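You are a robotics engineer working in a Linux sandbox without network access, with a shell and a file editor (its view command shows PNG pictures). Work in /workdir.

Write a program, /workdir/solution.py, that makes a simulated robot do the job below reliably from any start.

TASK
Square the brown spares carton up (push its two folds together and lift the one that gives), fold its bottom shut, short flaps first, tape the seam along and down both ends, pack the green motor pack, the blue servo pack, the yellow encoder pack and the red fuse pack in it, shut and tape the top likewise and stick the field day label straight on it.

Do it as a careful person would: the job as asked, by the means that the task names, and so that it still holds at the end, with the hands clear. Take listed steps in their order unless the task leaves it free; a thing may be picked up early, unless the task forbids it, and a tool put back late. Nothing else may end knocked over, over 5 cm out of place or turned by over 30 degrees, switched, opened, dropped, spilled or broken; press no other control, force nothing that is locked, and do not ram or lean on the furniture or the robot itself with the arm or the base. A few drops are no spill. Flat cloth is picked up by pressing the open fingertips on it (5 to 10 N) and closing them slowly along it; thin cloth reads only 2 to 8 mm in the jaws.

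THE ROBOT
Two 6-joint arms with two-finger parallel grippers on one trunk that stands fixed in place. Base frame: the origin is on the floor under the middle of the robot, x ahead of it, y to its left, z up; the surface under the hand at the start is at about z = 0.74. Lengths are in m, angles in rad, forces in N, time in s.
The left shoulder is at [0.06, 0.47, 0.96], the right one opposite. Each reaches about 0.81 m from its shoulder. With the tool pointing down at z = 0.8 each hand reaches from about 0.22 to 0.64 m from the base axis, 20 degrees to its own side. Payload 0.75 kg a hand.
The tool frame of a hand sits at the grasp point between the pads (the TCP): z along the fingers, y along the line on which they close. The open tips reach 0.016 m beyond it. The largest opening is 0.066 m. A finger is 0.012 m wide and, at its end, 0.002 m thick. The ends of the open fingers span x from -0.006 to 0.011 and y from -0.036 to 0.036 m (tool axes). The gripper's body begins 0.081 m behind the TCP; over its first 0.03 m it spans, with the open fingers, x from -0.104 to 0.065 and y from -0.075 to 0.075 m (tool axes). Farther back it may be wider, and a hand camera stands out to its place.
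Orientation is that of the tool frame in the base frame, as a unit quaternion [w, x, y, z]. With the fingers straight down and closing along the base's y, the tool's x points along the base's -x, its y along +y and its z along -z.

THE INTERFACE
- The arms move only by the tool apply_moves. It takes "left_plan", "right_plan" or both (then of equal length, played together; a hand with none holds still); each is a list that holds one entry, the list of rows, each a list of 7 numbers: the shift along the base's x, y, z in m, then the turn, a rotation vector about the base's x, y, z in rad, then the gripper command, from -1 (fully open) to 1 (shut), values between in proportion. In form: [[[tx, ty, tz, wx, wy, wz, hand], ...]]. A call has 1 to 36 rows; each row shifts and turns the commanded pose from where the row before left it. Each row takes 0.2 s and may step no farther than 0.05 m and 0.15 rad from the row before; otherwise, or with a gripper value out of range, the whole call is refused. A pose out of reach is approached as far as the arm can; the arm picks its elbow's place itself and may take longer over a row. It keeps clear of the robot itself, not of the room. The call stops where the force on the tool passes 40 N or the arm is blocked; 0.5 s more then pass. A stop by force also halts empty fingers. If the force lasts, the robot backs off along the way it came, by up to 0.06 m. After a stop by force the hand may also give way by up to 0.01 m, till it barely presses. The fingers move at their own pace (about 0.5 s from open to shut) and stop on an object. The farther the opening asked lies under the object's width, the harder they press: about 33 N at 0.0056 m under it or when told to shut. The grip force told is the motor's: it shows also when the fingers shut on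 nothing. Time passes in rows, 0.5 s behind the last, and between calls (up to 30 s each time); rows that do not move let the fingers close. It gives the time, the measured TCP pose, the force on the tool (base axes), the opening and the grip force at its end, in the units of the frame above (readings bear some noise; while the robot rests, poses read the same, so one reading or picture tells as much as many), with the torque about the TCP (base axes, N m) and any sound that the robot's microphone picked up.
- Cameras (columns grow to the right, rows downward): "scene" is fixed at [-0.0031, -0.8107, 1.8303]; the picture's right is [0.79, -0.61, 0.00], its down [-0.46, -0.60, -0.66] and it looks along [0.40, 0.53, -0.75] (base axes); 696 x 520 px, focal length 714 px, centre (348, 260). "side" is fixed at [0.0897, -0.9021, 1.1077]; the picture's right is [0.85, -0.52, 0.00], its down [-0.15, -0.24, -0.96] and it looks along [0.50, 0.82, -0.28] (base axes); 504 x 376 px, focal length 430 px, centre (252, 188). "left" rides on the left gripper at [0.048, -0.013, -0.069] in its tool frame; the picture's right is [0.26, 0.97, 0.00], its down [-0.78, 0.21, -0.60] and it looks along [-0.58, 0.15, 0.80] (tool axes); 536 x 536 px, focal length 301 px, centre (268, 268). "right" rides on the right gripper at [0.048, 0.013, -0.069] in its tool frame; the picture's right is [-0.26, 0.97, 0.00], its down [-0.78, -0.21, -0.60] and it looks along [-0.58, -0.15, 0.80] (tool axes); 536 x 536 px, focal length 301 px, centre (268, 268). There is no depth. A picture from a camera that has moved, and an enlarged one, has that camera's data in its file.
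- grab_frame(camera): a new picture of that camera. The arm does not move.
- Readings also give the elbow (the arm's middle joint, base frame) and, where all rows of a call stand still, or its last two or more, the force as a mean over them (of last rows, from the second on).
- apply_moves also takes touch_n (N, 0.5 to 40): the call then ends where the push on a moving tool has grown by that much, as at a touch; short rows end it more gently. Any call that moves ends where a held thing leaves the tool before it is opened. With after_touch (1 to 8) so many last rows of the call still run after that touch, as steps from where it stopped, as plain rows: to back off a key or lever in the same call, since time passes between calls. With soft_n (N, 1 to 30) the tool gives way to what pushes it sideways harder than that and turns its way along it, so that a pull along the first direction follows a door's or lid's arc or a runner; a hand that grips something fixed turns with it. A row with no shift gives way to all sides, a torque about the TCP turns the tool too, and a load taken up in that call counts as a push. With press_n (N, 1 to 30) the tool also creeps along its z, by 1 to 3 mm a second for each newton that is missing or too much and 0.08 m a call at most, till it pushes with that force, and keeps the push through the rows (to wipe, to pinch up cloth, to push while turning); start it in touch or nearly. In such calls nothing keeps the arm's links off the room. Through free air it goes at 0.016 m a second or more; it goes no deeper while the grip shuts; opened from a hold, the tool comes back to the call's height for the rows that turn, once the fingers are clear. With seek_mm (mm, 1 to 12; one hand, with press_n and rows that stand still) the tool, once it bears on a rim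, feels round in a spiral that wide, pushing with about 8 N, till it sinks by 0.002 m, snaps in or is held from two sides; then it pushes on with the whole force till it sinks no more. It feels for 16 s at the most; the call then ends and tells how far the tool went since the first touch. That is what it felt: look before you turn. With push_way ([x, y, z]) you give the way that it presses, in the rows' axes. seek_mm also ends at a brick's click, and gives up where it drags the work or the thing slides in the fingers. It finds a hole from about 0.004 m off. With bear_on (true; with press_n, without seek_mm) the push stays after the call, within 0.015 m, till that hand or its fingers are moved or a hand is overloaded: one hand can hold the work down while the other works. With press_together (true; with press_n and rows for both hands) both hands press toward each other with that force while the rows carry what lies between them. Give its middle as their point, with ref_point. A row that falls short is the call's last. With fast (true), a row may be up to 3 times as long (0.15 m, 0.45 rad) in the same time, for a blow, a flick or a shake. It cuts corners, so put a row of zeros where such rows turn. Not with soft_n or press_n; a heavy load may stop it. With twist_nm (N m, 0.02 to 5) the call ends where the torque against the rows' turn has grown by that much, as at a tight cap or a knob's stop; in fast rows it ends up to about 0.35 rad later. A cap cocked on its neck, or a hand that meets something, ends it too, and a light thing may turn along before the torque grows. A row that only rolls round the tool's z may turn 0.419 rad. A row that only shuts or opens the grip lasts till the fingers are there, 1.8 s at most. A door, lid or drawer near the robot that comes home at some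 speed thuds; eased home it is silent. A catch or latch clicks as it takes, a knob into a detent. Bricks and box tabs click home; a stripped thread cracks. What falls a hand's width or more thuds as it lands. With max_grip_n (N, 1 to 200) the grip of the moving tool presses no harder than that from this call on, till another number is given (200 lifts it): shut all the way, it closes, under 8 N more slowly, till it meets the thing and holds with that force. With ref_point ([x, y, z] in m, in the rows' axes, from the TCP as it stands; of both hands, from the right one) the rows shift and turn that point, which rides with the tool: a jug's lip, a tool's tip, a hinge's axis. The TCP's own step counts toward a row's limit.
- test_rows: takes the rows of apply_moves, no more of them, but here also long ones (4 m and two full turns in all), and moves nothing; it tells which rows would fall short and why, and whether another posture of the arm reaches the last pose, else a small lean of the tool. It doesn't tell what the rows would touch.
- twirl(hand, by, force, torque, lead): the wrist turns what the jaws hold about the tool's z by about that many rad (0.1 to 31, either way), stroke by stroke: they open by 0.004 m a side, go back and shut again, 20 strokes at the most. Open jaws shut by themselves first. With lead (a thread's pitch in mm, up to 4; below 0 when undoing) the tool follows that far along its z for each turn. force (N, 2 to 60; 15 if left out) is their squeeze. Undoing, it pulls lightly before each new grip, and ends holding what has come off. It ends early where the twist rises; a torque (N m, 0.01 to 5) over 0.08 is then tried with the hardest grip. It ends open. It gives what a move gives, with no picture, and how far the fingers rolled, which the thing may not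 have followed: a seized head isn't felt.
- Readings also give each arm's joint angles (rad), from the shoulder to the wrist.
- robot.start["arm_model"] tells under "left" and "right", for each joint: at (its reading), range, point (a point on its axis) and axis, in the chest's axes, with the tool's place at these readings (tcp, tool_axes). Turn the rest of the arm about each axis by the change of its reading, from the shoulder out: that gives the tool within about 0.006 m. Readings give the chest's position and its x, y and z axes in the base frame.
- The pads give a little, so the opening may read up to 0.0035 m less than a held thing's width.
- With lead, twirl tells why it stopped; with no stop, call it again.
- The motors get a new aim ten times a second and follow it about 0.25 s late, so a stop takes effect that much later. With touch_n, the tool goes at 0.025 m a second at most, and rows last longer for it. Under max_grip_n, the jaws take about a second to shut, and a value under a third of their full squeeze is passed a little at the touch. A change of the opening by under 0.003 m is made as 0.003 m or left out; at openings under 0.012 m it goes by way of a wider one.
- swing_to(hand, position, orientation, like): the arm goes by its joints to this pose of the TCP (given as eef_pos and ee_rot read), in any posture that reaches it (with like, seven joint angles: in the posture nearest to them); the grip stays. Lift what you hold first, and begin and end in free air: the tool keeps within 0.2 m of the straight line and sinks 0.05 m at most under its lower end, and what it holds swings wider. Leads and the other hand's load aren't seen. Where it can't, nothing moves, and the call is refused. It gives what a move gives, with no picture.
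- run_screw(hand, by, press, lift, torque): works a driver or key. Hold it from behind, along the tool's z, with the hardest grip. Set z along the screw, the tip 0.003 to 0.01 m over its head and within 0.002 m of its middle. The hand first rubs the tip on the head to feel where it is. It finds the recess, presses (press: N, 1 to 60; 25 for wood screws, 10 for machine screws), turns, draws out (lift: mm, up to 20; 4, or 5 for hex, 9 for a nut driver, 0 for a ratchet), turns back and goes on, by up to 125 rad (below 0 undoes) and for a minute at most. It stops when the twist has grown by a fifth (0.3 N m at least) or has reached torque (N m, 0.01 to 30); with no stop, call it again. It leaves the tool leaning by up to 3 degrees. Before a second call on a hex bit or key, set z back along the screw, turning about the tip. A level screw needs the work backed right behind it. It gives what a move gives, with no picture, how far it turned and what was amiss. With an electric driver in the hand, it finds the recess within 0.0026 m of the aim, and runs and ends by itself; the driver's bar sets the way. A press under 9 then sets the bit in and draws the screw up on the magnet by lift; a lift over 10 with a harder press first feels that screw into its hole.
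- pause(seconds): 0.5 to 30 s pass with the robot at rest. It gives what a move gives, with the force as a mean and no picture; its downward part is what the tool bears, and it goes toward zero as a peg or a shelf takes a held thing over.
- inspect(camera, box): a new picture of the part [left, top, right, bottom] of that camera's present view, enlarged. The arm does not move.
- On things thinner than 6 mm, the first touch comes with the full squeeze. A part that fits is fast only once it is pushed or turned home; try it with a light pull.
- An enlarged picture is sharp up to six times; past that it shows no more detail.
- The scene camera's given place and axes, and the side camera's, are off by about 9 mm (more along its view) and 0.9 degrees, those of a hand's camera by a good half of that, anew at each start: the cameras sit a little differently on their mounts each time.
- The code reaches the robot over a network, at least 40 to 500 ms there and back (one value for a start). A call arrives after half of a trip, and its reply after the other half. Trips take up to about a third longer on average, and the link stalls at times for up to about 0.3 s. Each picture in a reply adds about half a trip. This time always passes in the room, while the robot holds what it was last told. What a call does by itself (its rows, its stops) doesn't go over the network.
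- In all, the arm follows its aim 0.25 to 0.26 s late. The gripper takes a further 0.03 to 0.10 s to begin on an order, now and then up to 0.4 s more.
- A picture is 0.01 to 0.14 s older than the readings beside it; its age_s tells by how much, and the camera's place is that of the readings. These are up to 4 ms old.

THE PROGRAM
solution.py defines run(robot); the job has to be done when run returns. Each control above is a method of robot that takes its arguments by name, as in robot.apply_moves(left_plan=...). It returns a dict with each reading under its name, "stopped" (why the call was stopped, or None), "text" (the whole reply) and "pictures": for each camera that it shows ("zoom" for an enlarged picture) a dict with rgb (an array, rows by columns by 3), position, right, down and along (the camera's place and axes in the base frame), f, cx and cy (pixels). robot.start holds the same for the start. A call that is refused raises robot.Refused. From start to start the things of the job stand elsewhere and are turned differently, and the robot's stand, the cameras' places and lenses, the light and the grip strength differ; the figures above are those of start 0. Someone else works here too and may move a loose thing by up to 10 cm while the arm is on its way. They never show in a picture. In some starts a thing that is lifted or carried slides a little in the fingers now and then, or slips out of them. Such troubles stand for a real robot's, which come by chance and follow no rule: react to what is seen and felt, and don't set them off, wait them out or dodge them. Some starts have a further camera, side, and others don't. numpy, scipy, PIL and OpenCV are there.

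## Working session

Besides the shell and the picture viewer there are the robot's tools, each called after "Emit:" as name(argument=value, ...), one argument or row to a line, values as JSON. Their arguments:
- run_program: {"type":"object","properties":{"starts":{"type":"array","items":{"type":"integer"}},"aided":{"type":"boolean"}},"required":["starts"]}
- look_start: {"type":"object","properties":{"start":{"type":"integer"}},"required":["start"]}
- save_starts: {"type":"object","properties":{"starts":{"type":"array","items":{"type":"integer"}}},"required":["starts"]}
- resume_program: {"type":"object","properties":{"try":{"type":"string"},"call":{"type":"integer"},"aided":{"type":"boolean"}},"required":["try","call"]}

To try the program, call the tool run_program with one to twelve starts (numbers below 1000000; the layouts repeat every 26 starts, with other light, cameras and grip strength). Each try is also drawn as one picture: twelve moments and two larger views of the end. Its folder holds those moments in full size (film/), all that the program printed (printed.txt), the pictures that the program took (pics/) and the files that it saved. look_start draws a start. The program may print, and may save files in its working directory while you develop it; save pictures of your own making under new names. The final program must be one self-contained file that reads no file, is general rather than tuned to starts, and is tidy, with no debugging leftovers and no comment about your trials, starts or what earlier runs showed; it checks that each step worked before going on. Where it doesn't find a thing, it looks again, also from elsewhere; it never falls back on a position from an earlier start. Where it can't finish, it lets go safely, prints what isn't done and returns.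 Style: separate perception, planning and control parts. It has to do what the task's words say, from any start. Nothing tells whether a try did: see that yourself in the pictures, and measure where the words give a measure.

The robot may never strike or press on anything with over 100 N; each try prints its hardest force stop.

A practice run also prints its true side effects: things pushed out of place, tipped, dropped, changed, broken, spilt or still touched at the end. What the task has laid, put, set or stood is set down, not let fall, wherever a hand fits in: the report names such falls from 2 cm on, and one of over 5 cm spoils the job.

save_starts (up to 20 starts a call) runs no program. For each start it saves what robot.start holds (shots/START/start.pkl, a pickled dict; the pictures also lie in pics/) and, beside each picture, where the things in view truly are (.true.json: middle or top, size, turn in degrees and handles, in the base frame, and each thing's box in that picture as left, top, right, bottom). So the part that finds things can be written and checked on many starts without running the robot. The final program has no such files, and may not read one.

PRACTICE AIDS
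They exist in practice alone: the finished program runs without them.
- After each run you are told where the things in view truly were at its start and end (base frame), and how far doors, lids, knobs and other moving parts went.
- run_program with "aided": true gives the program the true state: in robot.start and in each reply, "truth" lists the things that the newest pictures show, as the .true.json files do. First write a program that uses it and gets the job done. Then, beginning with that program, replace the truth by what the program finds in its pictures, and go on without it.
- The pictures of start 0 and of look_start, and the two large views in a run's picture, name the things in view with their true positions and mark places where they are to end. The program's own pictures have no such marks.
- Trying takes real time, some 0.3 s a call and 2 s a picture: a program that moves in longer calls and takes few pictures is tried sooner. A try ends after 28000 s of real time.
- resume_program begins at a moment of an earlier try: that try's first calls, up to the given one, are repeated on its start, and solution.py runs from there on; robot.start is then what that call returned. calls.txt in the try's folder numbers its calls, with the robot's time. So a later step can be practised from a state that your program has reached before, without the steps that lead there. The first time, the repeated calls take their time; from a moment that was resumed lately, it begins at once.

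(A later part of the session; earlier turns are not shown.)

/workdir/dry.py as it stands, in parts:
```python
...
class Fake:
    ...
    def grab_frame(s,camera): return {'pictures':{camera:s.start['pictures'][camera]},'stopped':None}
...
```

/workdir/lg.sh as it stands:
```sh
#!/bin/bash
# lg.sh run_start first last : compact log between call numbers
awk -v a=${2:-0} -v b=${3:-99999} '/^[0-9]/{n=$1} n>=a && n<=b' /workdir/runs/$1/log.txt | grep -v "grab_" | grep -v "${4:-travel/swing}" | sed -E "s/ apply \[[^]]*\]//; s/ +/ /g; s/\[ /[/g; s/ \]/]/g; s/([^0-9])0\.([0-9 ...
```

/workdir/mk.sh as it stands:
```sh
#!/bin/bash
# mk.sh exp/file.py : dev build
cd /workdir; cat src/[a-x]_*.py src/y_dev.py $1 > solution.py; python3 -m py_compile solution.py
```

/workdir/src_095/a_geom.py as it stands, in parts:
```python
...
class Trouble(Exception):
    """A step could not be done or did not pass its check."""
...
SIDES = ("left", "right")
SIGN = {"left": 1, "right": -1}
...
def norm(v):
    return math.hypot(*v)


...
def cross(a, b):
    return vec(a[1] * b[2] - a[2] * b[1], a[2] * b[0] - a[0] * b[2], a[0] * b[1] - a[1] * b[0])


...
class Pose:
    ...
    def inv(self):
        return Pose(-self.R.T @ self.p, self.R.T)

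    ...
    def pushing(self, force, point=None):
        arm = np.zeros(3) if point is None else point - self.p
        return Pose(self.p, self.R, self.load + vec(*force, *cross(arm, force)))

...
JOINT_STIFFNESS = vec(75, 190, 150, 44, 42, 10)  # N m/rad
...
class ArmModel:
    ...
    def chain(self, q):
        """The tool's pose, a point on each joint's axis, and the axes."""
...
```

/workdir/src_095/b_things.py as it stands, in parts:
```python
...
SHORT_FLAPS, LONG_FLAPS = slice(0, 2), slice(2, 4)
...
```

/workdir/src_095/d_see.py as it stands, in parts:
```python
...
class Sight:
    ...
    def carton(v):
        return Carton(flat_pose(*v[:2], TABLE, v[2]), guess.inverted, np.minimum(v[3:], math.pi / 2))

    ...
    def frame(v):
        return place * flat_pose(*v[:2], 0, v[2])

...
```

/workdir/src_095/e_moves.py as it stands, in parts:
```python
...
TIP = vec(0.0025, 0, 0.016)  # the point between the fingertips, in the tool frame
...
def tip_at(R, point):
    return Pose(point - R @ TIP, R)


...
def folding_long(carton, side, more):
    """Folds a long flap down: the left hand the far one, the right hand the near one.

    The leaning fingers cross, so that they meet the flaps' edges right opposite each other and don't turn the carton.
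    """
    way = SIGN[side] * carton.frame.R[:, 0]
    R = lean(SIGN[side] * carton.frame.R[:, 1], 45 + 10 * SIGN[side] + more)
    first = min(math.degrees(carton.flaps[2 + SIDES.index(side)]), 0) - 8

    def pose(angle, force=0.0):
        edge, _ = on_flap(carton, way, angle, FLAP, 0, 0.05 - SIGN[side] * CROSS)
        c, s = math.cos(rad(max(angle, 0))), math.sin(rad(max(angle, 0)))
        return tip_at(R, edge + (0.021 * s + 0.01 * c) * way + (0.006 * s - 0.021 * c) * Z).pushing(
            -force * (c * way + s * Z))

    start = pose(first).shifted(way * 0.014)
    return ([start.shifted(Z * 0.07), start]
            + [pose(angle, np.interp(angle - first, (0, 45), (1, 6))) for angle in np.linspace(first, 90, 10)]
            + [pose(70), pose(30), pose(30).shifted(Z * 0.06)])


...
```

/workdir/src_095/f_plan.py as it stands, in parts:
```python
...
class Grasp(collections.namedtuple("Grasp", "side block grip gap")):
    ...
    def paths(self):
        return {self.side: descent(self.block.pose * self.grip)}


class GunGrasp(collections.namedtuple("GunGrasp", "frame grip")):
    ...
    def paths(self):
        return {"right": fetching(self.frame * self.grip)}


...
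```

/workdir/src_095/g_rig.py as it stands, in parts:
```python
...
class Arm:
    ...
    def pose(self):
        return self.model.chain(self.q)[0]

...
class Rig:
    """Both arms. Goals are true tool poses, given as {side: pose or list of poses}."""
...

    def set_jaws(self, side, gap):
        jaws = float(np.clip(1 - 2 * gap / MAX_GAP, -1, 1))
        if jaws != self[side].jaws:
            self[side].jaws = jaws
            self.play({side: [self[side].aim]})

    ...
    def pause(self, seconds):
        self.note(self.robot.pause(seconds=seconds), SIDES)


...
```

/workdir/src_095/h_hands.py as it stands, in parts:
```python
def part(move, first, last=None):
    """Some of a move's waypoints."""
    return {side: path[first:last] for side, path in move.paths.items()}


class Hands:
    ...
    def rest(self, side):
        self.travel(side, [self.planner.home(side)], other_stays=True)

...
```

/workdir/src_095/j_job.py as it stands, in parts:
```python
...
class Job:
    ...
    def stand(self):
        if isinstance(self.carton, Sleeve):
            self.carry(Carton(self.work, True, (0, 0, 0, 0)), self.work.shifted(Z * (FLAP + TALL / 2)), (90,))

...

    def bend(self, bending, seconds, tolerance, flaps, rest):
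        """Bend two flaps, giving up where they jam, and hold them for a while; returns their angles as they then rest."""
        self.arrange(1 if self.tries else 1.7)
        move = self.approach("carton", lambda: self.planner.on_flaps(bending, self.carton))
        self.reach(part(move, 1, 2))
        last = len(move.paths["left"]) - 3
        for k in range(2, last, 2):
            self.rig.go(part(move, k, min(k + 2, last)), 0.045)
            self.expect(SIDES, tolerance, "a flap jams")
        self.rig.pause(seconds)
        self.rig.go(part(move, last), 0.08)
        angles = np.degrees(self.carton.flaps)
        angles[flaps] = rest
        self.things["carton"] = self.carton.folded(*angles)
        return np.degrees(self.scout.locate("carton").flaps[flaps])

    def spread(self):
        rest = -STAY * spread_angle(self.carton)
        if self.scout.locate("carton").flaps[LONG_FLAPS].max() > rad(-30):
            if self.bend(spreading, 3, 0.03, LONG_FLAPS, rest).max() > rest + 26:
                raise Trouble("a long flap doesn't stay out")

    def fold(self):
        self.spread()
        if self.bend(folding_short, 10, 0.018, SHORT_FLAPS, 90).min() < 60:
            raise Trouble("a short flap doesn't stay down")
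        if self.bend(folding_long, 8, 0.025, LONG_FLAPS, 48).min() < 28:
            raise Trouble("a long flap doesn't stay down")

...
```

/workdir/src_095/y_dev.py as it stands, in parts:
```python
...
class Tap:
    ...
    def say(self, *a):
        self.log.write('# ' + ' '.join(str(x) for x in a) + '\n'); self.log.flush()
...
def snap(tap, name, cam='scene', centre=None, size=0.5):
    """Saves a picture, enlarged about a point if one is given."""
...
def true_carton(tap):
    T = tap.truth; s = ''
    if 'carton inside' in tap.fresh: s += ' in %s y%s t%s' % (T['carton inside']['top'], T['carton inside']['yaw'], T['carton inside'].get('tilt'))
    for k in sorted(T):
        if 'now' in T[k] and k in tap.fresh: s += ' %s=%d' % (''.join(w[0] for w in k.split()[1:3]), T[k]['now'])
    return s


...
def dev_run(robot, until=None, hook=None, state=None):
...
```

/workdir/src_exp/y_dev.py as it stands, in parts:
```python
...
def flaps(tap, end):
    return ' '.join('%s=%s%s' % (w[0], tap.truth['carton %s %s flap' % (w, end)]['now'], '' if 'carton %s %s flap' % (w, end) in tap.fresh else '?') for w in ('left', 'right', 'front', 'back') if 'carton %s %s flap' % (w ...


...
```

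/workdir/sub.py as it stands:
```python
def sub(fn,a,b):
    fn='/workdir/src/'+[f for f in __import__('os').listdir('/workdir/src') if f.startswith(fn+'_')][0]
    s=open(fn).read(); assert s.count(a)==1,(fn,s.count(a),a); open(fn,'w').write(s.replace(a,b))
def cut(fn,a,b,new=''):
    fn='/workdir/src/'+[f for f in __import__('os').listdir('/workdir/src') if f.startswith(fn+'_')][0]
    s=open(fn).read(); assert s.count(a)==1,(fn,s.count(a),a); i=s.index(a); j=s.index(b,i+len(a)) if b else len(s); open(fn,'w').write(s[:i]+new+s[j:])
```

View /workdir/v/a.png

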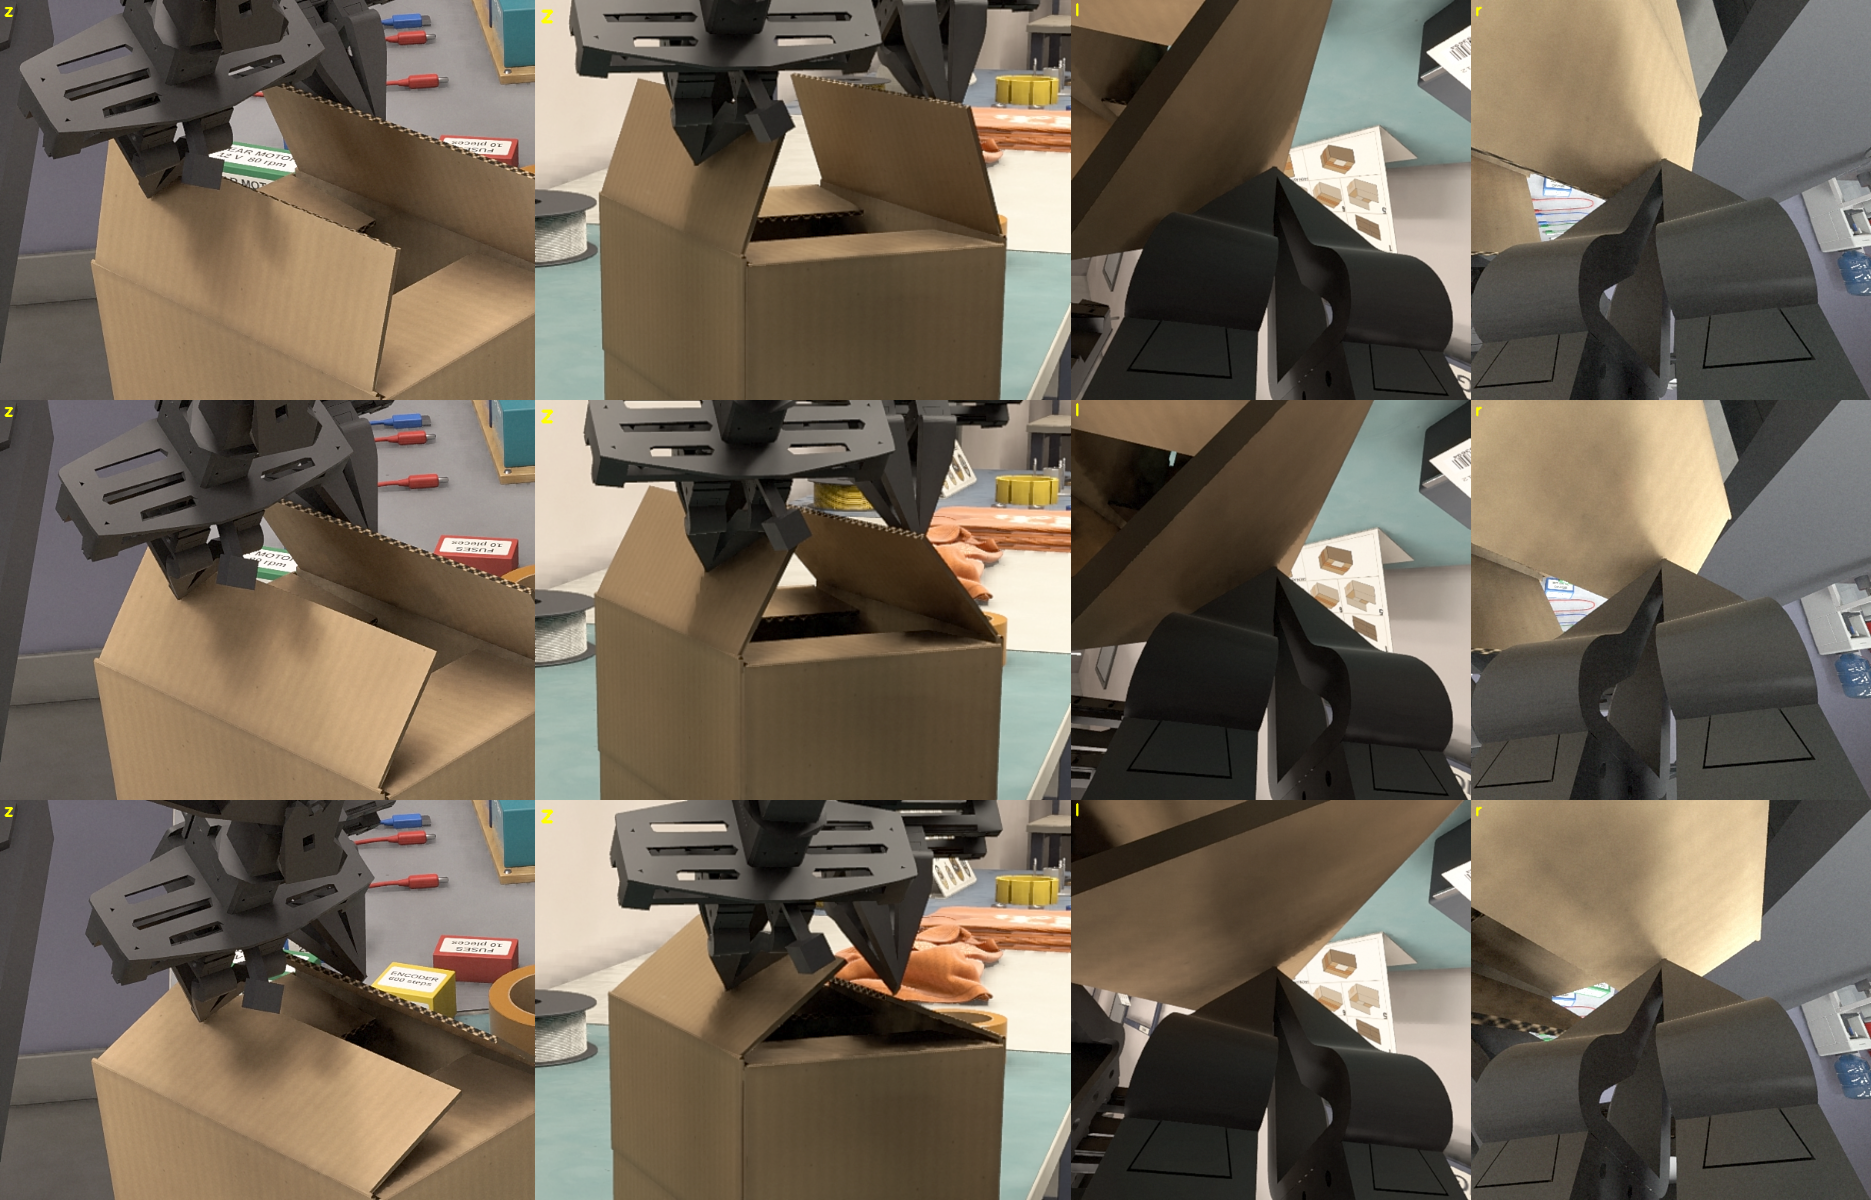

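```bash
cd /workdir && sed -n '/^JOINT\|^class ArmModel/,$p' src/a_geom.py | head -170; grep -n "STIFF\|JOINT_FRICTION" src/a_geom.py
```

```text
JOINT_STIFFNESS = vec(75, 190, 150, 44, 42, 10)  # N m/rad
JOINT_FRICTION = vec(2.5, 11, 8, 3.5, 4, 4) / 1000  # rad that a moving joint trails by
JOINT_SAG = vec(0, 2.7, 2.7, 10, 6, 2) / 1000  # rad for each N m of the arm's own weight
BENT = 0.22  # rad: a wrist that is straighter than this can't be steered by the tool's pose


class ArmModel:
    """Kinematics of one arm, from the joint axes that the robot reports."""

    def __init__(self, model, chest):
        used = [i for i, a in enumerate(model["axis"]) if norm(a) > 0.5]
        self.used = used
        self.at = np.array(model["at"])[used]
        self.ranges = self.limits = np.array(model["range"])[used]
        self.points = np.array(model["point"])[used] + chest
        self.axes = np.array([unit(model["axis"][i]) for i in used])
        axes = np.array(model["tool_axes"]).T
        self.tool = Pose(np.array(model["tcp"]) + chest, axes_zy(axes[:, 2], axes[:, 1]))
        self.shoulder = self.points[1]
        self.upper = norm(self.points[2] - self.points[1])
        self.fore = norm(self.points[4] - self.points[2])
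        self.hand = norm(self.tool.p - self.points[4])
        self.zero, points, axes = self.chain(np.zeros(6))
        self.senses = np.sign(axes[[0, 3, 5], 2]).tolist()
        rise = points[2] - self.shoulder
        self.crook = math.atan2(rise[0], rise[2])

    def chain(self, q):
        """The tool's pose, a point on each joint's axis, and the axes."""
        move, points, axes = Pose(), [], []
        for point, axis, change in zip(self.points, self.axes, q - self.at):
            points.append(move(point))
            axes.append(move.R @ axis)
            R = from_rotvec(axis * change)
            move = move * Pose(point - R @ point, R)
        return move * self.tool, np.array(points), np.array(axes)

    def solve(self, pose):
        """Both wrist postures that reach the pose with the elbow up; limits are not applied."""
        d = pose.p - self.hand * pose.R[:, 2] - self.shoulder
        reach = norm(d)
        if not 0.1 < reach < self.upper + self.fore - 1e-4:
            return []
        lift = math.acos((self.upper ** 2 + reach ** 2 - self.fore ** 2) / (2 * self.upper * reach))
        drop = math.acos((self.fore ** 2 + reach ** 2 - self.upper ** 2) / (2 * self.fore * reach))
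        slope, swing = math.asin(d[2] / reach), bearing(d)
        q2 = math.pi / 2 - self.crook - slope - lift
        q3 = math.pi / 2 - (slope - drop) - q2
        rest = (turn(Z, swing) @ turn(Y, q2 + q3)).T @ pose.R @ self.zero.R.T
        bend = math.acos(min(1.0, max(-1.0, rest[2, 2])))
        first, last = math.atan2(rest[1, 2], rest[0, 2]), math.atan2(rest[2, 1], -rest[2, 0])
        s1, s4, s6 = self.senses
        return [vec(s1 * swing, q2, q3, s4 * wrap(first + flip), sign * bend, s6 * wrap(last + flip))
                for flip, sign in ((0.0, 1), (math.pi, -1))]

    def elbows(self, wrists):
        """Where the elbow is for each of these places of the wrist."""
        reach = np.linalg.norm(wrists - self.shoulder, axis=1, keepdims=True)
        way = (wrists - self.shoulder) / reach
        up = (Z - way * way[:, 2:]) / np.sqrt(1 - way[:, 2:] ** 2)
        ahead = (self.upper ** 2 + reach ** 2 - self.fore ** 2) / (2 * reach)
        return self.shoulder + ahead * way + np.sqrt(np.maximum(self.upper ** 2 - ahead ** 2, 0)) * up

    def room(self, q):
        """How far (rad) the nearest joint is from its limit."""
        return float(min((q - self.limits[:, 0]).min(), (self.limits[:, 1] - q).min()))

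    def follow(self, poses, q):
        """Joint angles along a run of near poses, starting from q; None where one is out of reach."""
        track = []
        for pose in poses:
            options = [q + wrap(s - q) for s in self.solve(pose)]
            if not options:
                return None
            q = min(options, key=lambda s: np.abs(s - q).max())
            track.append(q)
        return np.array(track)

    @staticmethod
    def stops(a, b):
        """The joint angles on the way between two postures. A wrist that has to bend the other way does so by itself."""
        if a[4] * b[4] > 0:
            return np.array([a, b])
        stops = np.array([a, *[np.add(a, np.subtract(b, a) * a[4] / (a[4] - b[4]))] * 2, b])
        stops[1:3, 4] = np.copysign(BENT, (a[4], b[4]))
        return stops

    def turning(self, a, b):
        """The angle through which the tool turns on the way between two postures."""
        poses = [self.chain(q)[0] for q in np.linspace(a, b, 13)]
        return sum(c.gap(d)[1] for c, d in itertools.pairwise(poses))

    def postures(self, path):
        """The wrist postures for a path, each as its margin (1 is ample, under 0 fails) and its first joint angles."""
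        slack = self.upper + self.fore - max(norm(p.p - self.hand * p.R[:, 2] - self.shoulder) for p in path)
        if slack < 0.005:
            return [(-1.0 + slack, None)]
        poses = along(path, 0.05)
        return [(min((self.room(track) - 0.05) / 0.2, (np.abs(track[:, 4]).min() - 0.1) / 0.2, (slack - 0.005) / 0.025), first)
                for first in self.solve(poses[0]) if (track := self.follow(poses, first)) is not None] or [(-1.0, None)]

    def rate(self, path, now=None):
        """The best of them. The wrist stays bent the way it is now if that will do."""
        return max(self.postures(path), key=lambda posture: (
            now is not None and posture[0] > 0.3 and now[4] * posture[1][4] > 0, posture[0]))

    def give(self, q, load):
        """How far beyond q the joints have to aim to bear the arm's weight and exert the load."""
        tool, points, axes = self.chain(q)
        weight = np.zeros(6)
        for mass, centre, n in ((0.8, points[1:3].mean(0), 2), (0.75, points[[2, 4]].mean(0), 3),
                                (0.75, points[4] + 0.09 * tool.R[:, 2], 6)):
            weight[:n] += (np.cross(centre - points[:n], -9.81 * mass * Z) * axes[:n]).sum(1)
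        torque = ((np.cross(tool.p - points, load[:3]) + load[3:]) * axes).sum(1)
        return torque / JOINT_STIFFNESS - JOINT_SAG * weight
139:JOINT_STIFFNESS = vec(75, 190, 150, 44, 42, 10)  # N m/rad
140:JOINT_FRICTION = vec(2.5, 11, 8, 3.5, 4, 4) / 1000  # rad that a moving joint trails by
253:        return torque / JOINT_STIFFNESS - JOINT_SAG * weight
```

```bash
cd /workdir && sed -n '1,137p' src/a_geom.py
```

```text
import collections
import copy
import functools
import heapq
import itertools
import math

import cv2
import numpy as np
from scipy.spatial import cKDTree
from scipy.spatial.transform import Rotation


class Trouble(Exception):
    """A step could not be done or did not pass its check."""


# ======================================================================
# Geometry
# ======================================================================

X, Y, Z = np.eye(3)
SIDES = ("left", "right")
SIGN = {"left": 1, "right": -1}
OTHER = {"left": "right", "right": "left"}
rad = math.radians


def vec(*values):
    return np.array(values, float)


def norm(v):
    return math.hypot(*v)


def unit(v):
    return np.asarray(v, float) / norm(v)


def cross(a, b):
    return vec(a[1] * b[2] - a[2] * b[1], a[2] * b[0] - a[0] * b[2], a[0] * b[1] - a[1] * b[0])


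def from_rotvec(w):
    return cv2.Rodrigues(np.array(w, float))[0]


def to_rotvec(R):
    return cv2.Rodrigues(R)[0].ravel()


def turn(axis, angle):
    return from_rotvec(unit(axis) * angle)


def wrap(angle, period=2 * math.pi):
    return (angle + period / 2) % period - period / 2


def heading(angle):
    return vec(math.cos(angle), math.sin(angle), 0.0)


def bearing(v):
    return math.atan2(v[1], v[0])


def axes_zy(z, y):
    """The rotation with this z axis whose y axis lies nearest to y."""
    z = unit(z)
    y = unit(np.asarray(y, float) - z * np.dot(y, z))
    return np.array([cross(y, z), y, z]).T


def axes_zx(z, x):
    """The rotation with this z axis whose x axis lies nearest to x."""
    return axes_zy(z, cross(z, x))


class Pose:
    """A rigid frame: origin p and axes R. As a goal for a hand it may carry a force and a moment to exert."""

    def __init__(self, p=(0, 0, 0), R=None, load=None):
        self.p = np.array(p, float)
        self.R = np.eye(3) if R is None else np.array(R, float)
        self.load = np.zeros(6) if load is None else load

    def __mul__(self, other):
        return Pose(self.p + self.R @ other.p, self.R @ other.R)

    def __call__(self, points):
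        return np.asarray(points, float) @ self.R.T + self.p

    def inv(self):
        return Pose(-self.R.T @ self.p, self.R.T)

    def shifted(self, d):
        return Pose(self.p + d, self.R, self.load)

    def pushing(self, force, point=None):
        arm = np.zeros(3) if point is None else point - self.p
        return Pose(self.p, self.R, self.load + vec(*force, *cross(arm, force)))

    def slack(self):
        return Pose(self.p, self.R)

    def turned(self, R, about=None):
        about = self.p if about is None else about
        return Pose(about + R @ (self.p - about), R @ self.R)

    def toward(self, other, s):
        w = to_rotvec(other.R @ self.R.T)
        return Pose(self.p + s * (other.p - self.p), from_rotvec(s * w) @ self.R,
                    self.load + s * (other.load - self.load))

    def gap(self, other):
        return norm(other.p - self.p), norm(to_rotvec(other.R @ self.R.T))

    @property
    def yaw(self):
        return bearing(self.R[:, 0])


def flat_pose(x, y, z, yaw):
    return Pose((x, y, z), turn(Z, yaw))


def along(path, step=0.03, angle=0.25):
    """Near poses along the straight lines between a path's waypoints."""
    poses = [path[0]]
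    for a, b in zip(path, path[1:]):
        count = 1 + int(max(np.divide(a.gap(b), (step, angle))))
        poses += [a.toward(b, k / count) for k in range(1, count)] + [b]
    return poses
```

```bash
cd /workdir && cat > /tmp/ed.py <<'E'
from sub import *
sub('a', '''    def give(self, q, load):''', '''    def softness(self, q, way):
        """How far the hand yields to a newton along a direction."""
        tool, points, axes = self.chain(q)
        return float(((np.cross(axes, tool.p - points) @ way) ** 2 / JOINT_STIFFNESS).sum())

    def give(self, q, load):''')
sub('g', '''    def set_jaws(self, side, gap):''', '''    def push(self, paths, speed):
        """Go through waypoints against something that yields. A hand that trails pushes harder till it has caught up."""
        more = dict.fromkeys(paths, 0.0)
        for poses in zip(*paths.values()):
            goals = dict(zip(paths, poses))
            ways = {side: pose.load[:3] / max(norm(pose.load[:3]), 0.1) for side, pose in goals.items()}
            for _ in range(4):
                self.go({side: pose.pushing(more[side] * ways[side]) for side, pose in goals.items()}, speed)
                lags = {side: (pose.p - self[side].pose.p) @ ways[side] for side, pose in goals.items()}
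                for side, lag in lags.items():
                    if lag:
                        missing = lag / self[side].model.softness(self[side].q, ways[side])
                        more[side] = float(np.clip(more[side] + 0.8 * missing, -norm(goals[side].load[:3]), 8))
                if max(lags.values()) < 0.007:
                    break
            if max(lags.values()) > 0.014:
                raise Trouble("what the hands push doesn't yield")

    def set_jaws(self, side, gap):''')
cut('j', '''        last = len(move.paths["left"]) - 3''', '''        angles = np.degrees(self.carton.flaps)''', '''        self.rig.push(part(move, 2, -3), 0.045)
        self.rig.pause(seconds)
        self.rig.go(part(move, -3), 0.08)
''')
sub('j', 'def bend(self, bending, seconds, tolerance, flaps, rest):', 'def bend(self, bending, seconds, flaps, rest):')
sub('j', '''"""Bend two flaps, giving up where they jam, and hold them for a while; returns their angles as they then rest."""''', '''"""Bend two flaps, and hold them for a while; returns their angles as they then rest."""''')
sub('j', 'spreading, 3, 0.03,', 'spreading, 3,')
sub('j', 'folding_short, 10, 0.018,', 'folding_short, 10,')
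sub('j', 'folding_long, 8, 0.025,', 'folding_long, 8,')
sub('e', '''        return tip_at(R, edge + (0.021 * s + 0.01 * c) * way + (0.006 * s - 0.021 * c) * Z).pushing(
            -force * (c * way + s * Z))''', '''        return tip_at(R, edge + (0.019 * s + 0.01 * c) * way + (0.006 * s - depth * c) * Z).pushing(
            -force * (c * way + s * Z))''')
sub('e', '''    first = min(math.degrees(carton.flaps[2 + SIDES.index(side)]), 0) - 8
''', '''    first, depth = min(math.degrees(carton.flaps[2 + SIDES.index(side)]), 0) - 8, 0.017 - 0.002 * SIGN[side]
''')
sub('e', "np.interp(angle - first, (0, 45), (1, 6))", "np.interp(angle, (first, 45), (1, 5))")
E
PYTHONPATH=. python3 /tmp/ed.py; cat > exp/q6.py <<'E'
def hook(job,tap):
    f=Rig.push
    def push(self,paths,speed):
        go=Rig.go
        def g(self,p,*a):
            go(self,p,*a); tap.grab_frame(camera='scene')
            tap.say('T',true_carton(tap), *[ '%s %.1fN %s'%((job.carton.frame.inv()(job.rig[s].pose(TIP))*1000).round(), norm(p[s].load[:3]), ((job.rig[s].q-job.rig[s].aimed)*1000).round() if s=='left' else '') for s in SIDES])
        Rig.go=g
        try: f(self,paths,speed)
        finally: Rig.go=go
    Rig.push=push
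    try: WHAT(job)
    except Trouble: pass
    return True
WHAT=lambda job: job.bend(folding_long, 8, LONG_FLAPS, 48)
def run(robot):
    dev_run(robot, hook=hook, state='095_start13:326')
E
./mk.sh exp/q6.py
```

```text
(no output)
```

Emit:
resume_program(
  try="095_start13",
  call=326,
  aided=true,
)

```text
start 13: the program ran to its end; ended at 526 s after 38 calls; force stops 0; side effects: none; picture: runs/097_start13/film.png
truly, at the start (base frame, m): green motor pack middle [0.353, 0.005, 0.76], turned -99.0 degrees; brown spares carton inside top [0.488, -0.206, 0.818], turned -145.0 degrees; blue servo pack middle [0.343, -0.109, 0.757], turned -13.0 degrees; yellow encoder pack middle [0.369, 0.156, 0.759], turned -156.0 degrees; red fuse pack middle [0.465, 0.024, 0.752], turned 93.0 degrees; field day label middle [0.59, -0.005, 0.815], turned -73.0 degrees; brown spares carton back wall middle [0.39, -0.328, 0.751], turned to 178.0 degrees (shut 90.0, open 0.0); brown spares carton right wall middle [0.361, -0.348, 0.744], turned to 2.0 degrees (shut 90.0, open 0.0); brown spares carton back bottom flap middle [0.34, -0.254, 0.751], turned to 0.0 degrees (shut 90.0, open 0.0); brown spares carton right bottom flap middle [0.313, -0.277, 0.744], turned to -0.0 degrees (shut 90.0, open 0.0); brown spares carton back top flap middle [0.441, -0.401, 0.751], turned to 0.0 degrees (shut 90.0, open 0.0); brown spares carton right top flap middle [0.41, -0.417, 0.744], turned to -0.0 degrees (shut 90.0, open 0.0); brown spares carton front bottom flap middle [0.463, -0.169, 0.742], turned to 0.0 degrees (shut 90.0, open 0.0); brown spares carton left wall middle [0.543, -0.223, 0.748], turned to 2.0 degrees (shut 90.0, open 0.0); brown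 spares carton front top flap middle [0.564, -0.316, 0.742], turned to 0.0 degrees (shut 90.0, open 0.0); brown spares carton left bottom flap middle [0.494, -0.153, 0.748], turned to 0.0 degrees (shut 90.0, open 0.0)
truly, at the end (base frame, m): brown spares carton middle [0.325, -0.182, 0.866], turned -57.0 degrees; green motor pack middle [0.354, 0.301, 0.76], turned -29.0 degrees; brown spares carton inside top [0.389, -0.139, 0.911], turned -57.0 degrees; blue servo pack middle [0.412, 0.384, 0.757], turned -13.0 degrees; yellow encoder pack middle [0.474, 0.244, 0.759], turned -28.0 degrees; red fuse pack middle [0.534, 0.322, 0.752], turned 163.0 degrees; field day label middle [0.59, -0.005, 0.815], turned -73.0 degrees; brown spares carton front bottom flap middle [0.35, -0.165, 0.94], turned to 52.9 degrees (shut 90.0, open 0.0); brown spares carton left bottom flap middle [0.348, -0.074, 0.91], turned to 94.3 degrees (shut 90.0, open 0.0); brown spares carton left wall middle [0.326, -0.043, 0.866], turned to 92.4 degrees (shut 90.0, open 0.0); brown spares carton back bottom flap middle [0.424, -0.109, 0.94], turned to 52.9 degrees (shut 90.0, open 0.0); brown spares carton right bottom flap middle [0.427, -0.199, 0.911], turned to 94.0 degrees (shut 90.0, open 0.0); brown spares carton back wall middle [0.45, -0.092, 0.866], turned to 87.6 degrees (shut 90.0, open 0.0); brown spares carton right wall middle [0.449, -0.23, 0.866], turned to 92.4 degrees (shut 90.0, open 0.0); brown spares carton left top flap middle [0.326, -0.043, 0.782], turned to 0.0 degrees (shut 90.0, open 0.0); brown spares carton front top flap middle [0.325, -0.181, 0.778], turned to 0.6 degrees (shut 90.0, open 0.0)
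truly, parts that move: brown spares carton back wall turns from 90 (shut) to 0 (open) degrees: 178 at the start, 87.6 to 178 on the way, 87.6 at the end; brown spares carton right wall turns from 90 (shut) to 0 (open) degrees: 2 at the start, 2 to 92.4 on the way, 92.4 at the end; brown spares carton back bottom flap turns from 90 (shut) to 0 (open) degrees: 0 at the start, -13.6 to 90.4 on the way, 52.9 at the end; brown spares carton right bottom flap turns from 90 (shut) to 0 (open) degrees: -0 at the start, -0 to 94 on the way, 94 at the end; brown spares carton back top flap turns from 90 (shut) to 0 (open) degrees: 0 at the start, -0.1 to 4.2 on the way, 1.7 at the end; brown spares carton right top flap turns from 90 (shut) to 0 (open) degrees: -0 at the start, -0 to -0 on the way, -0 at the end; brown spares carton front bottom flap turns from 90 (shut) to 0 (open) degrees: 0 at the start, -9.7 to 90.4 on the way, 52.9 at the end; brown spares carton left wall turns from 90 (shut) to 0 (open) degrees: 2 at the start, 2 to 92.4 on the way, 92.4 at the end
```

```bash
cd /workdir && W=220 ./lg.sh 097_start13 330 400 "swing\|jaws\|inspe" | sed -E 's/tNone//; s/ (bt|ft|lt|rt|lb|rb|lw|rw)=-?[0-9]+//g; s/ g0//g; s/p\[[^]]*\]//g'
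```

```text
334 493s <lambda>/bend/reach |l  e[1 2 3] f[0 -1 2] |r  e[0 -2 0] f[0 0 1]
335 494s bend/reach/settle |l  e[-2 -1 -1] f[-4 4 -1] |r  e[1 0 -2] f[1 0 1]
336 495s bend/reach/settle |l  e[-1 -1 1] f[-4 5 -1] |r  e[-1 1 0] f[-1 -1 -2]
337 496s push/push/g |l  e[-1 -3 -3] f[5 -5 1] |r  e[0 1 2] f[-4 -2 0]
# T in [.384, -.139, .911] y-57.0  bb=-11 bw=90 fb=-8 [112. 31. 229.] 1.0N [3. 10. -13. 2. 10. 3.] [-110. 69. 231.] 1.0N 
339 497s push/push/g |l  e[3 3 -6] f[4 -2 -1] |r  e[0 1 1] f[-4 -4 0]
# T in [.387, -.135, .912] y-54.0  bb=-4 bw=92 fb=0 [103. 33. 230.] 1.4N [-7. 11. -8. 1. 16. -1.] [-95. 69. 233.] 1.3N 
341 498s push/push/g |l  e[-1 -2 -5] f[6 -4 0] |r  e[0 1 2] f[-5 -4 -1]
# T in [.388, -.134, .911] y-53.0  bb=10 bw=92 fb=9 [82. 31. 232.] 2.7N [3. 14. -13. -7. 14. 3.] [-81. 68. 235.] 1.8N 
343 499s push/push/g |l  e[6 4 -6] f[8 -3 0] |r  e[-1 1 2] f[-6 -5 0]
# T in [.39, -.132, .911] y-53.0  bb=16 bw=92 fb=15 [79. 32. 230.] 3.3N [-13. 13. -11. 11. 14. -14.] [-70. 69. 234.] 2.3N 
345 500s push/push/g |l  e[6 4 -7] f[6 2 4] |r  e[-2 2 1] f[-7 -6 0]
# T in [.391, -.131, .911] y-52.0  bb=25 bw=92 fb=24 [66. 33. 225.] 4.7N [-10. 13. -8. -5. 15. 3.] [-58. 71. 230.] 3.4N 
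347 501s push/push/g |l  e[10 6 -5] f[5 2 7] |r  e[-1 4 1] f[-8 -5 4]
# T in [.392, -.13, .911] y-52.0  bb=33 bw=92 fb=37 [60. 32. 221.] 5.9N [-17. 11. -10. -6. 16. 2.] [-46. 72. 224.] 4.8N 
349 503s push/push/g |l  e[1 3 -9] f[4 1 7] |r  e[-2 1 -1] f[-7 -5 4]
# T in [.389, -.139, .911] y-57.0  bb=57 bw=87 fb=53 [41. 34. 209.] 7.1N [-5. 13. -6. 8. 19. -5.] [-38. 70. 214.] 5.0N 
351 504s push/push/g |l  e[-2 1 -10] f[1 0 7] |r  e[-1 1 0] f[-6 -5 4]
# T in [.39, -.138, .911] y-57.0  bb=77 bw=87 fb=64 [28. 34. 197.] 6.1N [1. 15. -5. 12. 21. -12.] [-30. 70. 205.] 4.8N 
353 505s push/push/g |l  e[0 2 -7] f[2 -2 6] |r  e[-2 2 0] f[-5 -4 5]
# T in [.391, -.137, .911] y-57.0  bb=85 bw=87 fb=77 [25. 34. 188.] 4.1N [-2. 10. -4. 3. 15. -2.] [-25. 71. 194.] 4.7N 
355 506s push/push/g |l  e[5 1 1] f[1 -1 8] |r  e[-4 0 -1] f[0 -1 8]
# T in [.391, -.138, .911] y-57.0  bb=90 bw=87 fb=90 [26. 31. 184.] 2.8N [-8. 6. -16. 7. 16. -4.] [-24. 70. 182.] 4.5N 
357 pause {'seconds': 8} 515s <lambda>/bend/pause |l  e[4 1 1] f[0 -1 9] |r  e[-3 1 -1] f[0 -2 10]
358 517s hook/<lambda>/bend |l  e[2 1 -2] f[1 0 -2] |r  e[1 -1 0] f[1 1 -2]
# find_carton carton(.393 -.141 33.7) inv [90. 82. 57. 51.] .2s TRUE in [.389, -.139, .911] y-57.0  bb=52 bw=87 fb=52
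```

```bash
cd /workdir && W=330 ./lg.sh 095_start14 470 540 "travel/swing\|jaws\|inspe" | sed -E 's/tNone//; s/ (bt|ft|lt|rt|lb|rb|lw|rw)=-?[0-9]+//g; s/ g0//g' | cut -c1-330 | grep -v "bend/reach\|fold/g/bend\|spread/g/bend" | head -50; cat runs/095_start14/printed.txt
```

```text
# find_carton carton(.409 -.134 38.4) inv [90. 84. 15. 54.] .2s TRUE in [.409, -.127, .911] y-51.0  bb=16 bw=92 fb=51
475 swing {'hand': 'right'} 879s swing/take_over/jump |r p[.361 -.094 1.041] e[15 -16 9] f[-3 -4 0] g66
# TROUBLE a move fell short
477 swing {'hand': 'left'} 881s withdraw/take_over/jump |l p[.419 -.052 1.046] e[12 11 -8] f[-2 5 -2]
478 swing {'hand': 'right'} 882s withdraw/take_over/jump |r p[.36 -.094 1.041] e[1 -1 0] f[-1 -1 0] g66
# find_carton carton(.408 -.135 38.2) inv [90. 81. 15. 53.] .2s TRUE in [.409, -.127, .911] y-51.0  bb=16 bw=92 fb=51
492 swing {'hand': 'left'} 904s reach/take_over/jump |l p[.408 -.066 1.002] e[0 -2 18] f[-1 2 0]
# REFUSED swing_to it found no way there; nothing moved
494 906s rec/recover/withdraw |l p[.395 -.054 1.002] e[-2 0 -28] f[2 -4 -14]
495 swing {'hand': 'left'} 908s withdraw/take_over/jump |l p[.395 -.053 1.002] e[-2 0 -27] f[2 -4 -2]
496 910s rec/recover/withdraw |r p[.345 -.082 1.03] e[0 0 -2] f[0 0 -2]
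# REFUSED swing_to it found no way there; nothing moved
# find_carton carton(.401 -.132 42.2) inv [90. 89. 13. 90.] .3s TRUE in [.401, -.123, .911] y-48.0  bb=15 bw=92 fb=51
510 933s g/carry/reach |l p[.304 -.025 .862] e[-1 1 3] f[1 -1 2] g45 |r p[.497 -.236 .862] e[0 1 2] f[2 1 2] g45
511 934s carry/reach/settle |l p[.305 -.026 .859] e[0 0 -1] f[-2 5 2] g45 |r p[.495 -.238 .856] e[-1 -1 -4] f[4 1 0] g45
512 935s carry/reach/settle |r p[.496 -.237 .86] e[0 0 0] f[-3 -1 0] g45
513 938s slide/g/carry |l p[.32 -.047 .851] e[0 -5 1] f[-11 15 1] g45 |r p[.482 -.231 .85] e[1 -10 0] f[12 -7 -2] g45
514 940s slide/g/carry |l p[.341 -.048 .853] e[0 -6 3] f[-10 14 1] g45 |r p[.482 -.249 .849] e[3 -10 -1] f[14 -8 -2] g45
515 941s slide/g/carry |l p[.342 -.047 .851] e[1 -6 3] f[-7 10 2] g45 |r p[.482 -.249 .849] e[3 -10 2] f[7 -10 1] g45
516 945s slide/g/carry |l p[.318 -.009 1.018] e[0 -1 -2] f[0 -2 -2] g45 |r p[.502 -.273 .937] e[0 -1 -3] f[0 1 -2] g45
# find_carton carton(.416 -.133 38.6) inv [90. 89. 15. 90.] .2s TRUE in [.416, -.123, .911] y-51.0  bb=15 bw=92 fb=51
534 swing {'hand': 'left'} 971s settle/take_over/jump |l p[.419 -.051 .963] e[4 10 -21] f[0 1 -5]
# REFUSED swing_to it found no way there; nothing moved
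Trouble in making room: the jaws missed the blue pack.
Trouble in folding its bottom shut: a flap jams.
Trouble in folding its bottom shut: a flap jams.
Trouble in folding its bottom shut: a move fell short.
Trouble in folding its bottom shut: it found no way there; nothing moved.
Trouble in drawing clear: it found no way there; nothing moved.
Trouble in folding its bottom shut: it found no way there; nothing moved.
```

```bash
cd /workdir && grep "^#" runs/095_start8/log.txt | awk '/STEP 2/{p=1} p' | cut -c1-220 | head -30; n=$(grep "^# STEP 3" runs/095_start8/log.txt | awk '{print $NF}'); W=220 ./lg.sh 095_start8 $n $((n+32)) "travel/swing\|jaws\|inspe\|find_"; ls runs/095_start8/s_*
```

```text
# STEP 2 squaring the carton up 195
# find_sleeve  sleeve(0.407 -0.209 -60.6) 2 0.2s TRUE in [0.367, -0.229, 0.818] y-60.0 tNone bb=0 bw=178 fb=0 ft=0 lb=0 lt=0 lw=2 rb=0
# find_sleeve  sleeve(0.406 -0.210 -61.3) 93 0.2s TRUE in [0.366, -0.227, 0.818] y-61.0 tNone bb=0 bt=0 bw=88 fb=0 lb=0 lt=0 lw=91 rb=0 rw=91
# STEP 3 standing it bottom up 226
# find_carton  carton(0.344 -0.238 35.4) inv [ 34.   6.   8. -31.] 0.3s TRUE in [0.313, -0.249, 0.818] y-57.0 tNone bb=0 bt=-1 bw=107 lb=0 lt=-1 lw=72 rb=0 rt=0 rw=72
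# STEP 4 folding its bottom shut 252
# find_carton  carton(0.308 -0.232 -29.6) inv [-126.  -59.  -79.    3.] 0.4s TRUE in [0.313, -0.249, 0.818] y-57.0 tNone bb=0 bt=-1 bw=107 fb=0 lb=0 lt=-1 lw=72 rb=0 rw=72
# find_carton  carton(0.320 -0.230 -34.8) inv [-140.  -48.  -85.  -29.] 0.2s TRUE in [0.313, -0.249, 0.818] y-57.0 tNone bb=0 bt=-1 bw=107 fb=0 lb=0 lt=-1 lw=72 rb=0 rw=72
# find_carton  carton(0.319 -0.230 -34.2) inv [-138.  -46.  -90.  -21.] 0.2s TRUE in [0.313, -0.249, 0.818] y-57.0 tNone bb=0 bt=-1 bw=107 fb=0 lb=0 lt=-1 lw=72 rb=0 rw=72
# find_carton  carton(0.319 -0.230 -34.2) inv [-137.  -46.  -90.  -22.] 0.2s TRUE in [0.313, -0.249, 0.818] y-57.0 tNone bb=0 bt=-1 bw=107 fb=0 lb=0 lt=-1 lw=72 rb=0 rw=72
# find_carton  carton(0.319 -0.230 -33.0) inv [-137.  -47.  -87.  -24.] 0.1s TRUE in [0.313, -0.249, 0.818] y-57.0 tNone bb=0 bt=-1 bw=107 fb=0 lb=0 lt=-1 lw=72 rb=0 rw=72
# STEP 3 standing it bottom up 226
236 486s g/carry/reach |l p[.331 -.076 .836] e[1 0 2] f[-2 3 1] g45 |r p[.477 -.34 .831] e[-1 0 0] f[-5 0 2] g45
237 487s carry/reach/settle |l p[.33 -.078 .836] e[-1 -1 1] f[-1 3 2] g45
238 488s carry/reach/settle |l p[.332 -.076 .834] e[1 0 -1] f[1 -1 1] g45
239 491s stand/g/carry |l p[.342 -.095 .824] e[0 1 -1] f[-8 15 2] g45 |r p[.466 -.327 .819] e[-1 -7 -1] f[9 -11 -3] g45
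240 498s stand/g/carry |l p[.341 -.033 .901] e[2 -1 -1] f[-3 5 1] g45 |r p[.483 -.253 .898] e[1 -6 -2] f[8 -6 -1] g45
241 500s stand/g/carry |l p[.336 -.04 .883] e[-3 -8 18] f[-8 11 11] g43 |r p[.487 -.255 .87] e[5 -7 6] f[1 -9 6] g46
242 503s stand/g/carry |l p[.315 0. 1.036] e[-1 -1 -1] f[-1 1 -3] g45 |r p[.505 -.281 1.032] e[0 -1 -4] f[2 0 -1] g45
# STEP 4 folding its bottom shut 252
258 swing {'hand': 'left'} 528s withdraw/take_over/jump |l p[.247 -.005 1.112] e[0 1 1] f[-1 3 -4] g66
runs/095_start8/s_252_c.png
runs/095_start8/s_257_fail.png
runs/095_start8/s_264_fail.png
runs/095_start8/s_271_fail.png
runs/095_start8/s_278_fail.png
runs/095_start8/s_285_fail.png
```

```bash
cd /workdir && ls runs/095_start8/film runs/095_start8/pics | tr '\n' ' ' | cut -c1-1500; awk '/^[0-9]/{n=$1} n>=472 && n<=476 || n>=488 && n<=494 || n>=530' runs/095_start14/log.txt | cut -c1-600; cat > exp/q7.py <<'E'
def hook(job,tap):
    go=Rig.go
    def g(self,p,*a):
        n=max(len(v) if isinstance(v,list) else 1 for v in p.values())
        if len(p)==2:
            for k in range(n):
                go(self,{s:v[k] for s,v in p.items()},*a); snap(tap,'z','scene',(0.4,-0.2,0.85),0.45); tap.say('T',true_carton(tap))
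        else: go(self,p,*a)
    Rig.go=g
    try: job.stand()
    except Trouble: pass
    return True
def run(robot):
    dev_run(robot, hook=hook, state='095_start8:226')
E
./mk.sh exp/q7.py
```

```text
runs/095_start8/film: 00_0s.png 01_23s.png 02_47s.png 03_110s.png 04_139s.png 05_186s.png 06_240s.png 07_299s.png 08_358s.png 09_463s.png 10_534s.png 11_557s.png  runs/095_start8/pics: 000_left.json 000_left.png 000_right.json 000_right.png 000_scene.json 000_scene.png 000_side.json 000_side.png 004_left.json 004_left.png 006_right.json 006_right.png 007_scene.json 007_scene.png 009_left.json 009_left.png 010_right.json 010_right.png 013_left.json 013_left.png 014_right.json 014_right.png 016_left.json 016_left.png 017_right.json 017_right.png 020_left.json 020_left.png 021_right.json 021_right.png 024_left.json 024_left.png 025_right.json 025_right.png 027_left.json 027_left.png 028_right.json 028_right.png 031_left.json 031_left.png 032_right.json 032_right.png 035_left.json 035_left.png 036_right.json 036_right.png 039_left.json 039_left.png 040_right.json 040_right.png 042_left.json 042_left.png 043_right.json 043_right.png 046_left.json 046_left.png 047_right.json 047_right.png 050_left.json 050_left.png 051_right.json 051_right.png 053_left.json 053_left.png 054_right.json 054_right.png 056_scene.json 056_scene.png 062_left.json 062_left.png 081_left.json 081_left.png 083_right.json 083_right.png 101_right.json 101_right.png 105_left.json 105_left.png 122_left.json 122_left.png 126_right.json 126_right.png 145_right.json 145_right.png 149_left.json 149_left.png 164_left.json 164_left.png 167_right.json 167_right.png 168_scene.json 168_scene.png 174_left.json 174_left.pn
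472 apply [('l', 5)] t=873.5 begin/travel/swing |l p[ 0.405 -0.061  1.056] e[-2  2  2] f[0 1 2] g66
473 apply [('l', 1)] t=875.0 begin/travel/set_jaws |l p[ 0.406 -0.062  1.053] e[-1  1 -1] f[0 0 0] g0
474 apply [('r', 12)] t=878.5 begin/travel/swing |r p[ 0.359 -0.092  1.041] e[ 13 -15   9] f[ -2 -11   4] g66 || right hand out of reach, approached as far as the arm can: row 12 (row 12: the arm would meet the other arm; short by 0.005 m and 0.035 rad)
475 swing {'hand': 'right'} t=879.7 swing/take_over/jump |r p[ 0.361 -0.094  1.041] e[ 15 -16   9] f[-3 -4  0] g66
# TROUBLE a move fell short
476 grab_ {'camera': 'scene'} t=879.7 attempt/rec/snap
488 grab_ {'camera': 'left'} t=899.4 stays/sights/view
489 grab_ {'camera': 'right'} t=899.4 stays/sights/view
490 grab_ {'camera': 'scene'} t=899.4 stays/sights/view
491 apply [('l', 3), ('r', 3)] t=902.9 g/bend/reach |l p[ 0.408 -0.065  1.002] e[ 0 -2 18] f[ 0 -1  6] g0 |r p[ 0.347 -0.078  0.971] e[2 0 8] f[2 0 6] g0 || left hand out of reach, approached as far as the arm can: row 3 (row 3: the arm would meet the other arm; short by 0.015 m and 0.0 rad)
492 swing {'hand': 'left'} t=904.1 reach/take_over/jump |l p[ 0.408 -0.066  1.002] e[ 0 -2 18] f[-1  2  0] g0
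# REFUSED swing_to it found no way there; nothing moved
493 grab_ {'camera': 'scene'} t=904.1 attempt/rec/snap
494 apply [('l', 4)] t=906.9 rec/recover/withdraw |l p[ 0.395 -0.054  1.002] e[ -2   0 -28] f[  2  -4 -14] g0
530 grab_ {'camera': 'scene'} t=964.5 stays/sights/view
531 apply [('l', 3), ('r', 3)] t=968.0 g/bend/reach |l p[ 0.419 -0.054  0.975] e[ 3  7 -9] f[ 0  3 -6] g0 |r p[ 0.368 -0.073  0.94 ] e[ 9 -2 12] f[ 1 -2  9] g0
532 apply [('l', 1), ('r', 1)] t=969.0 bend/reach/settle |l p[ 0.418 -0.053  0.968] e[  3   8 -16] f[ -8  17 -17] g0 |r p[ 0.368 -0.076  0.935] e[ 9 -5  7] f[ 3 -5 16] g0
533 apply [('l', 1), ('r', 1)] t=970.1 bend/reach/settle |l p[ 0.418 -0.054  0.968] e[  3   7 -16] f[ -7  16 -20] g0 |r p[ 0.368 -0.077  0.936] e[ 8 -6  8] f[ 2 -7 19] g0 || left hand out of reach, approached as far as the arm can: row 1 (row 1: the arm would meet the other arm; short by 0.023 m and 0.052 rad); right hand out of reach, approached as far as the arm can: row 1 (row 1: the arm would meet the other arm; short by 0.013 m and 0.017 rad)
534 swing {'hand': 'left'} t=971.3 settle/take_over/jump |l p[ 0.419 -0.051  0.963] e[  4  10 -21] f[ 0  1 -5] g0
# REFUSED swing_to it found no way there; nothing moved
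535 grab_ {'camera': 'scene'} t=971.3 attempt/rec/snap
```

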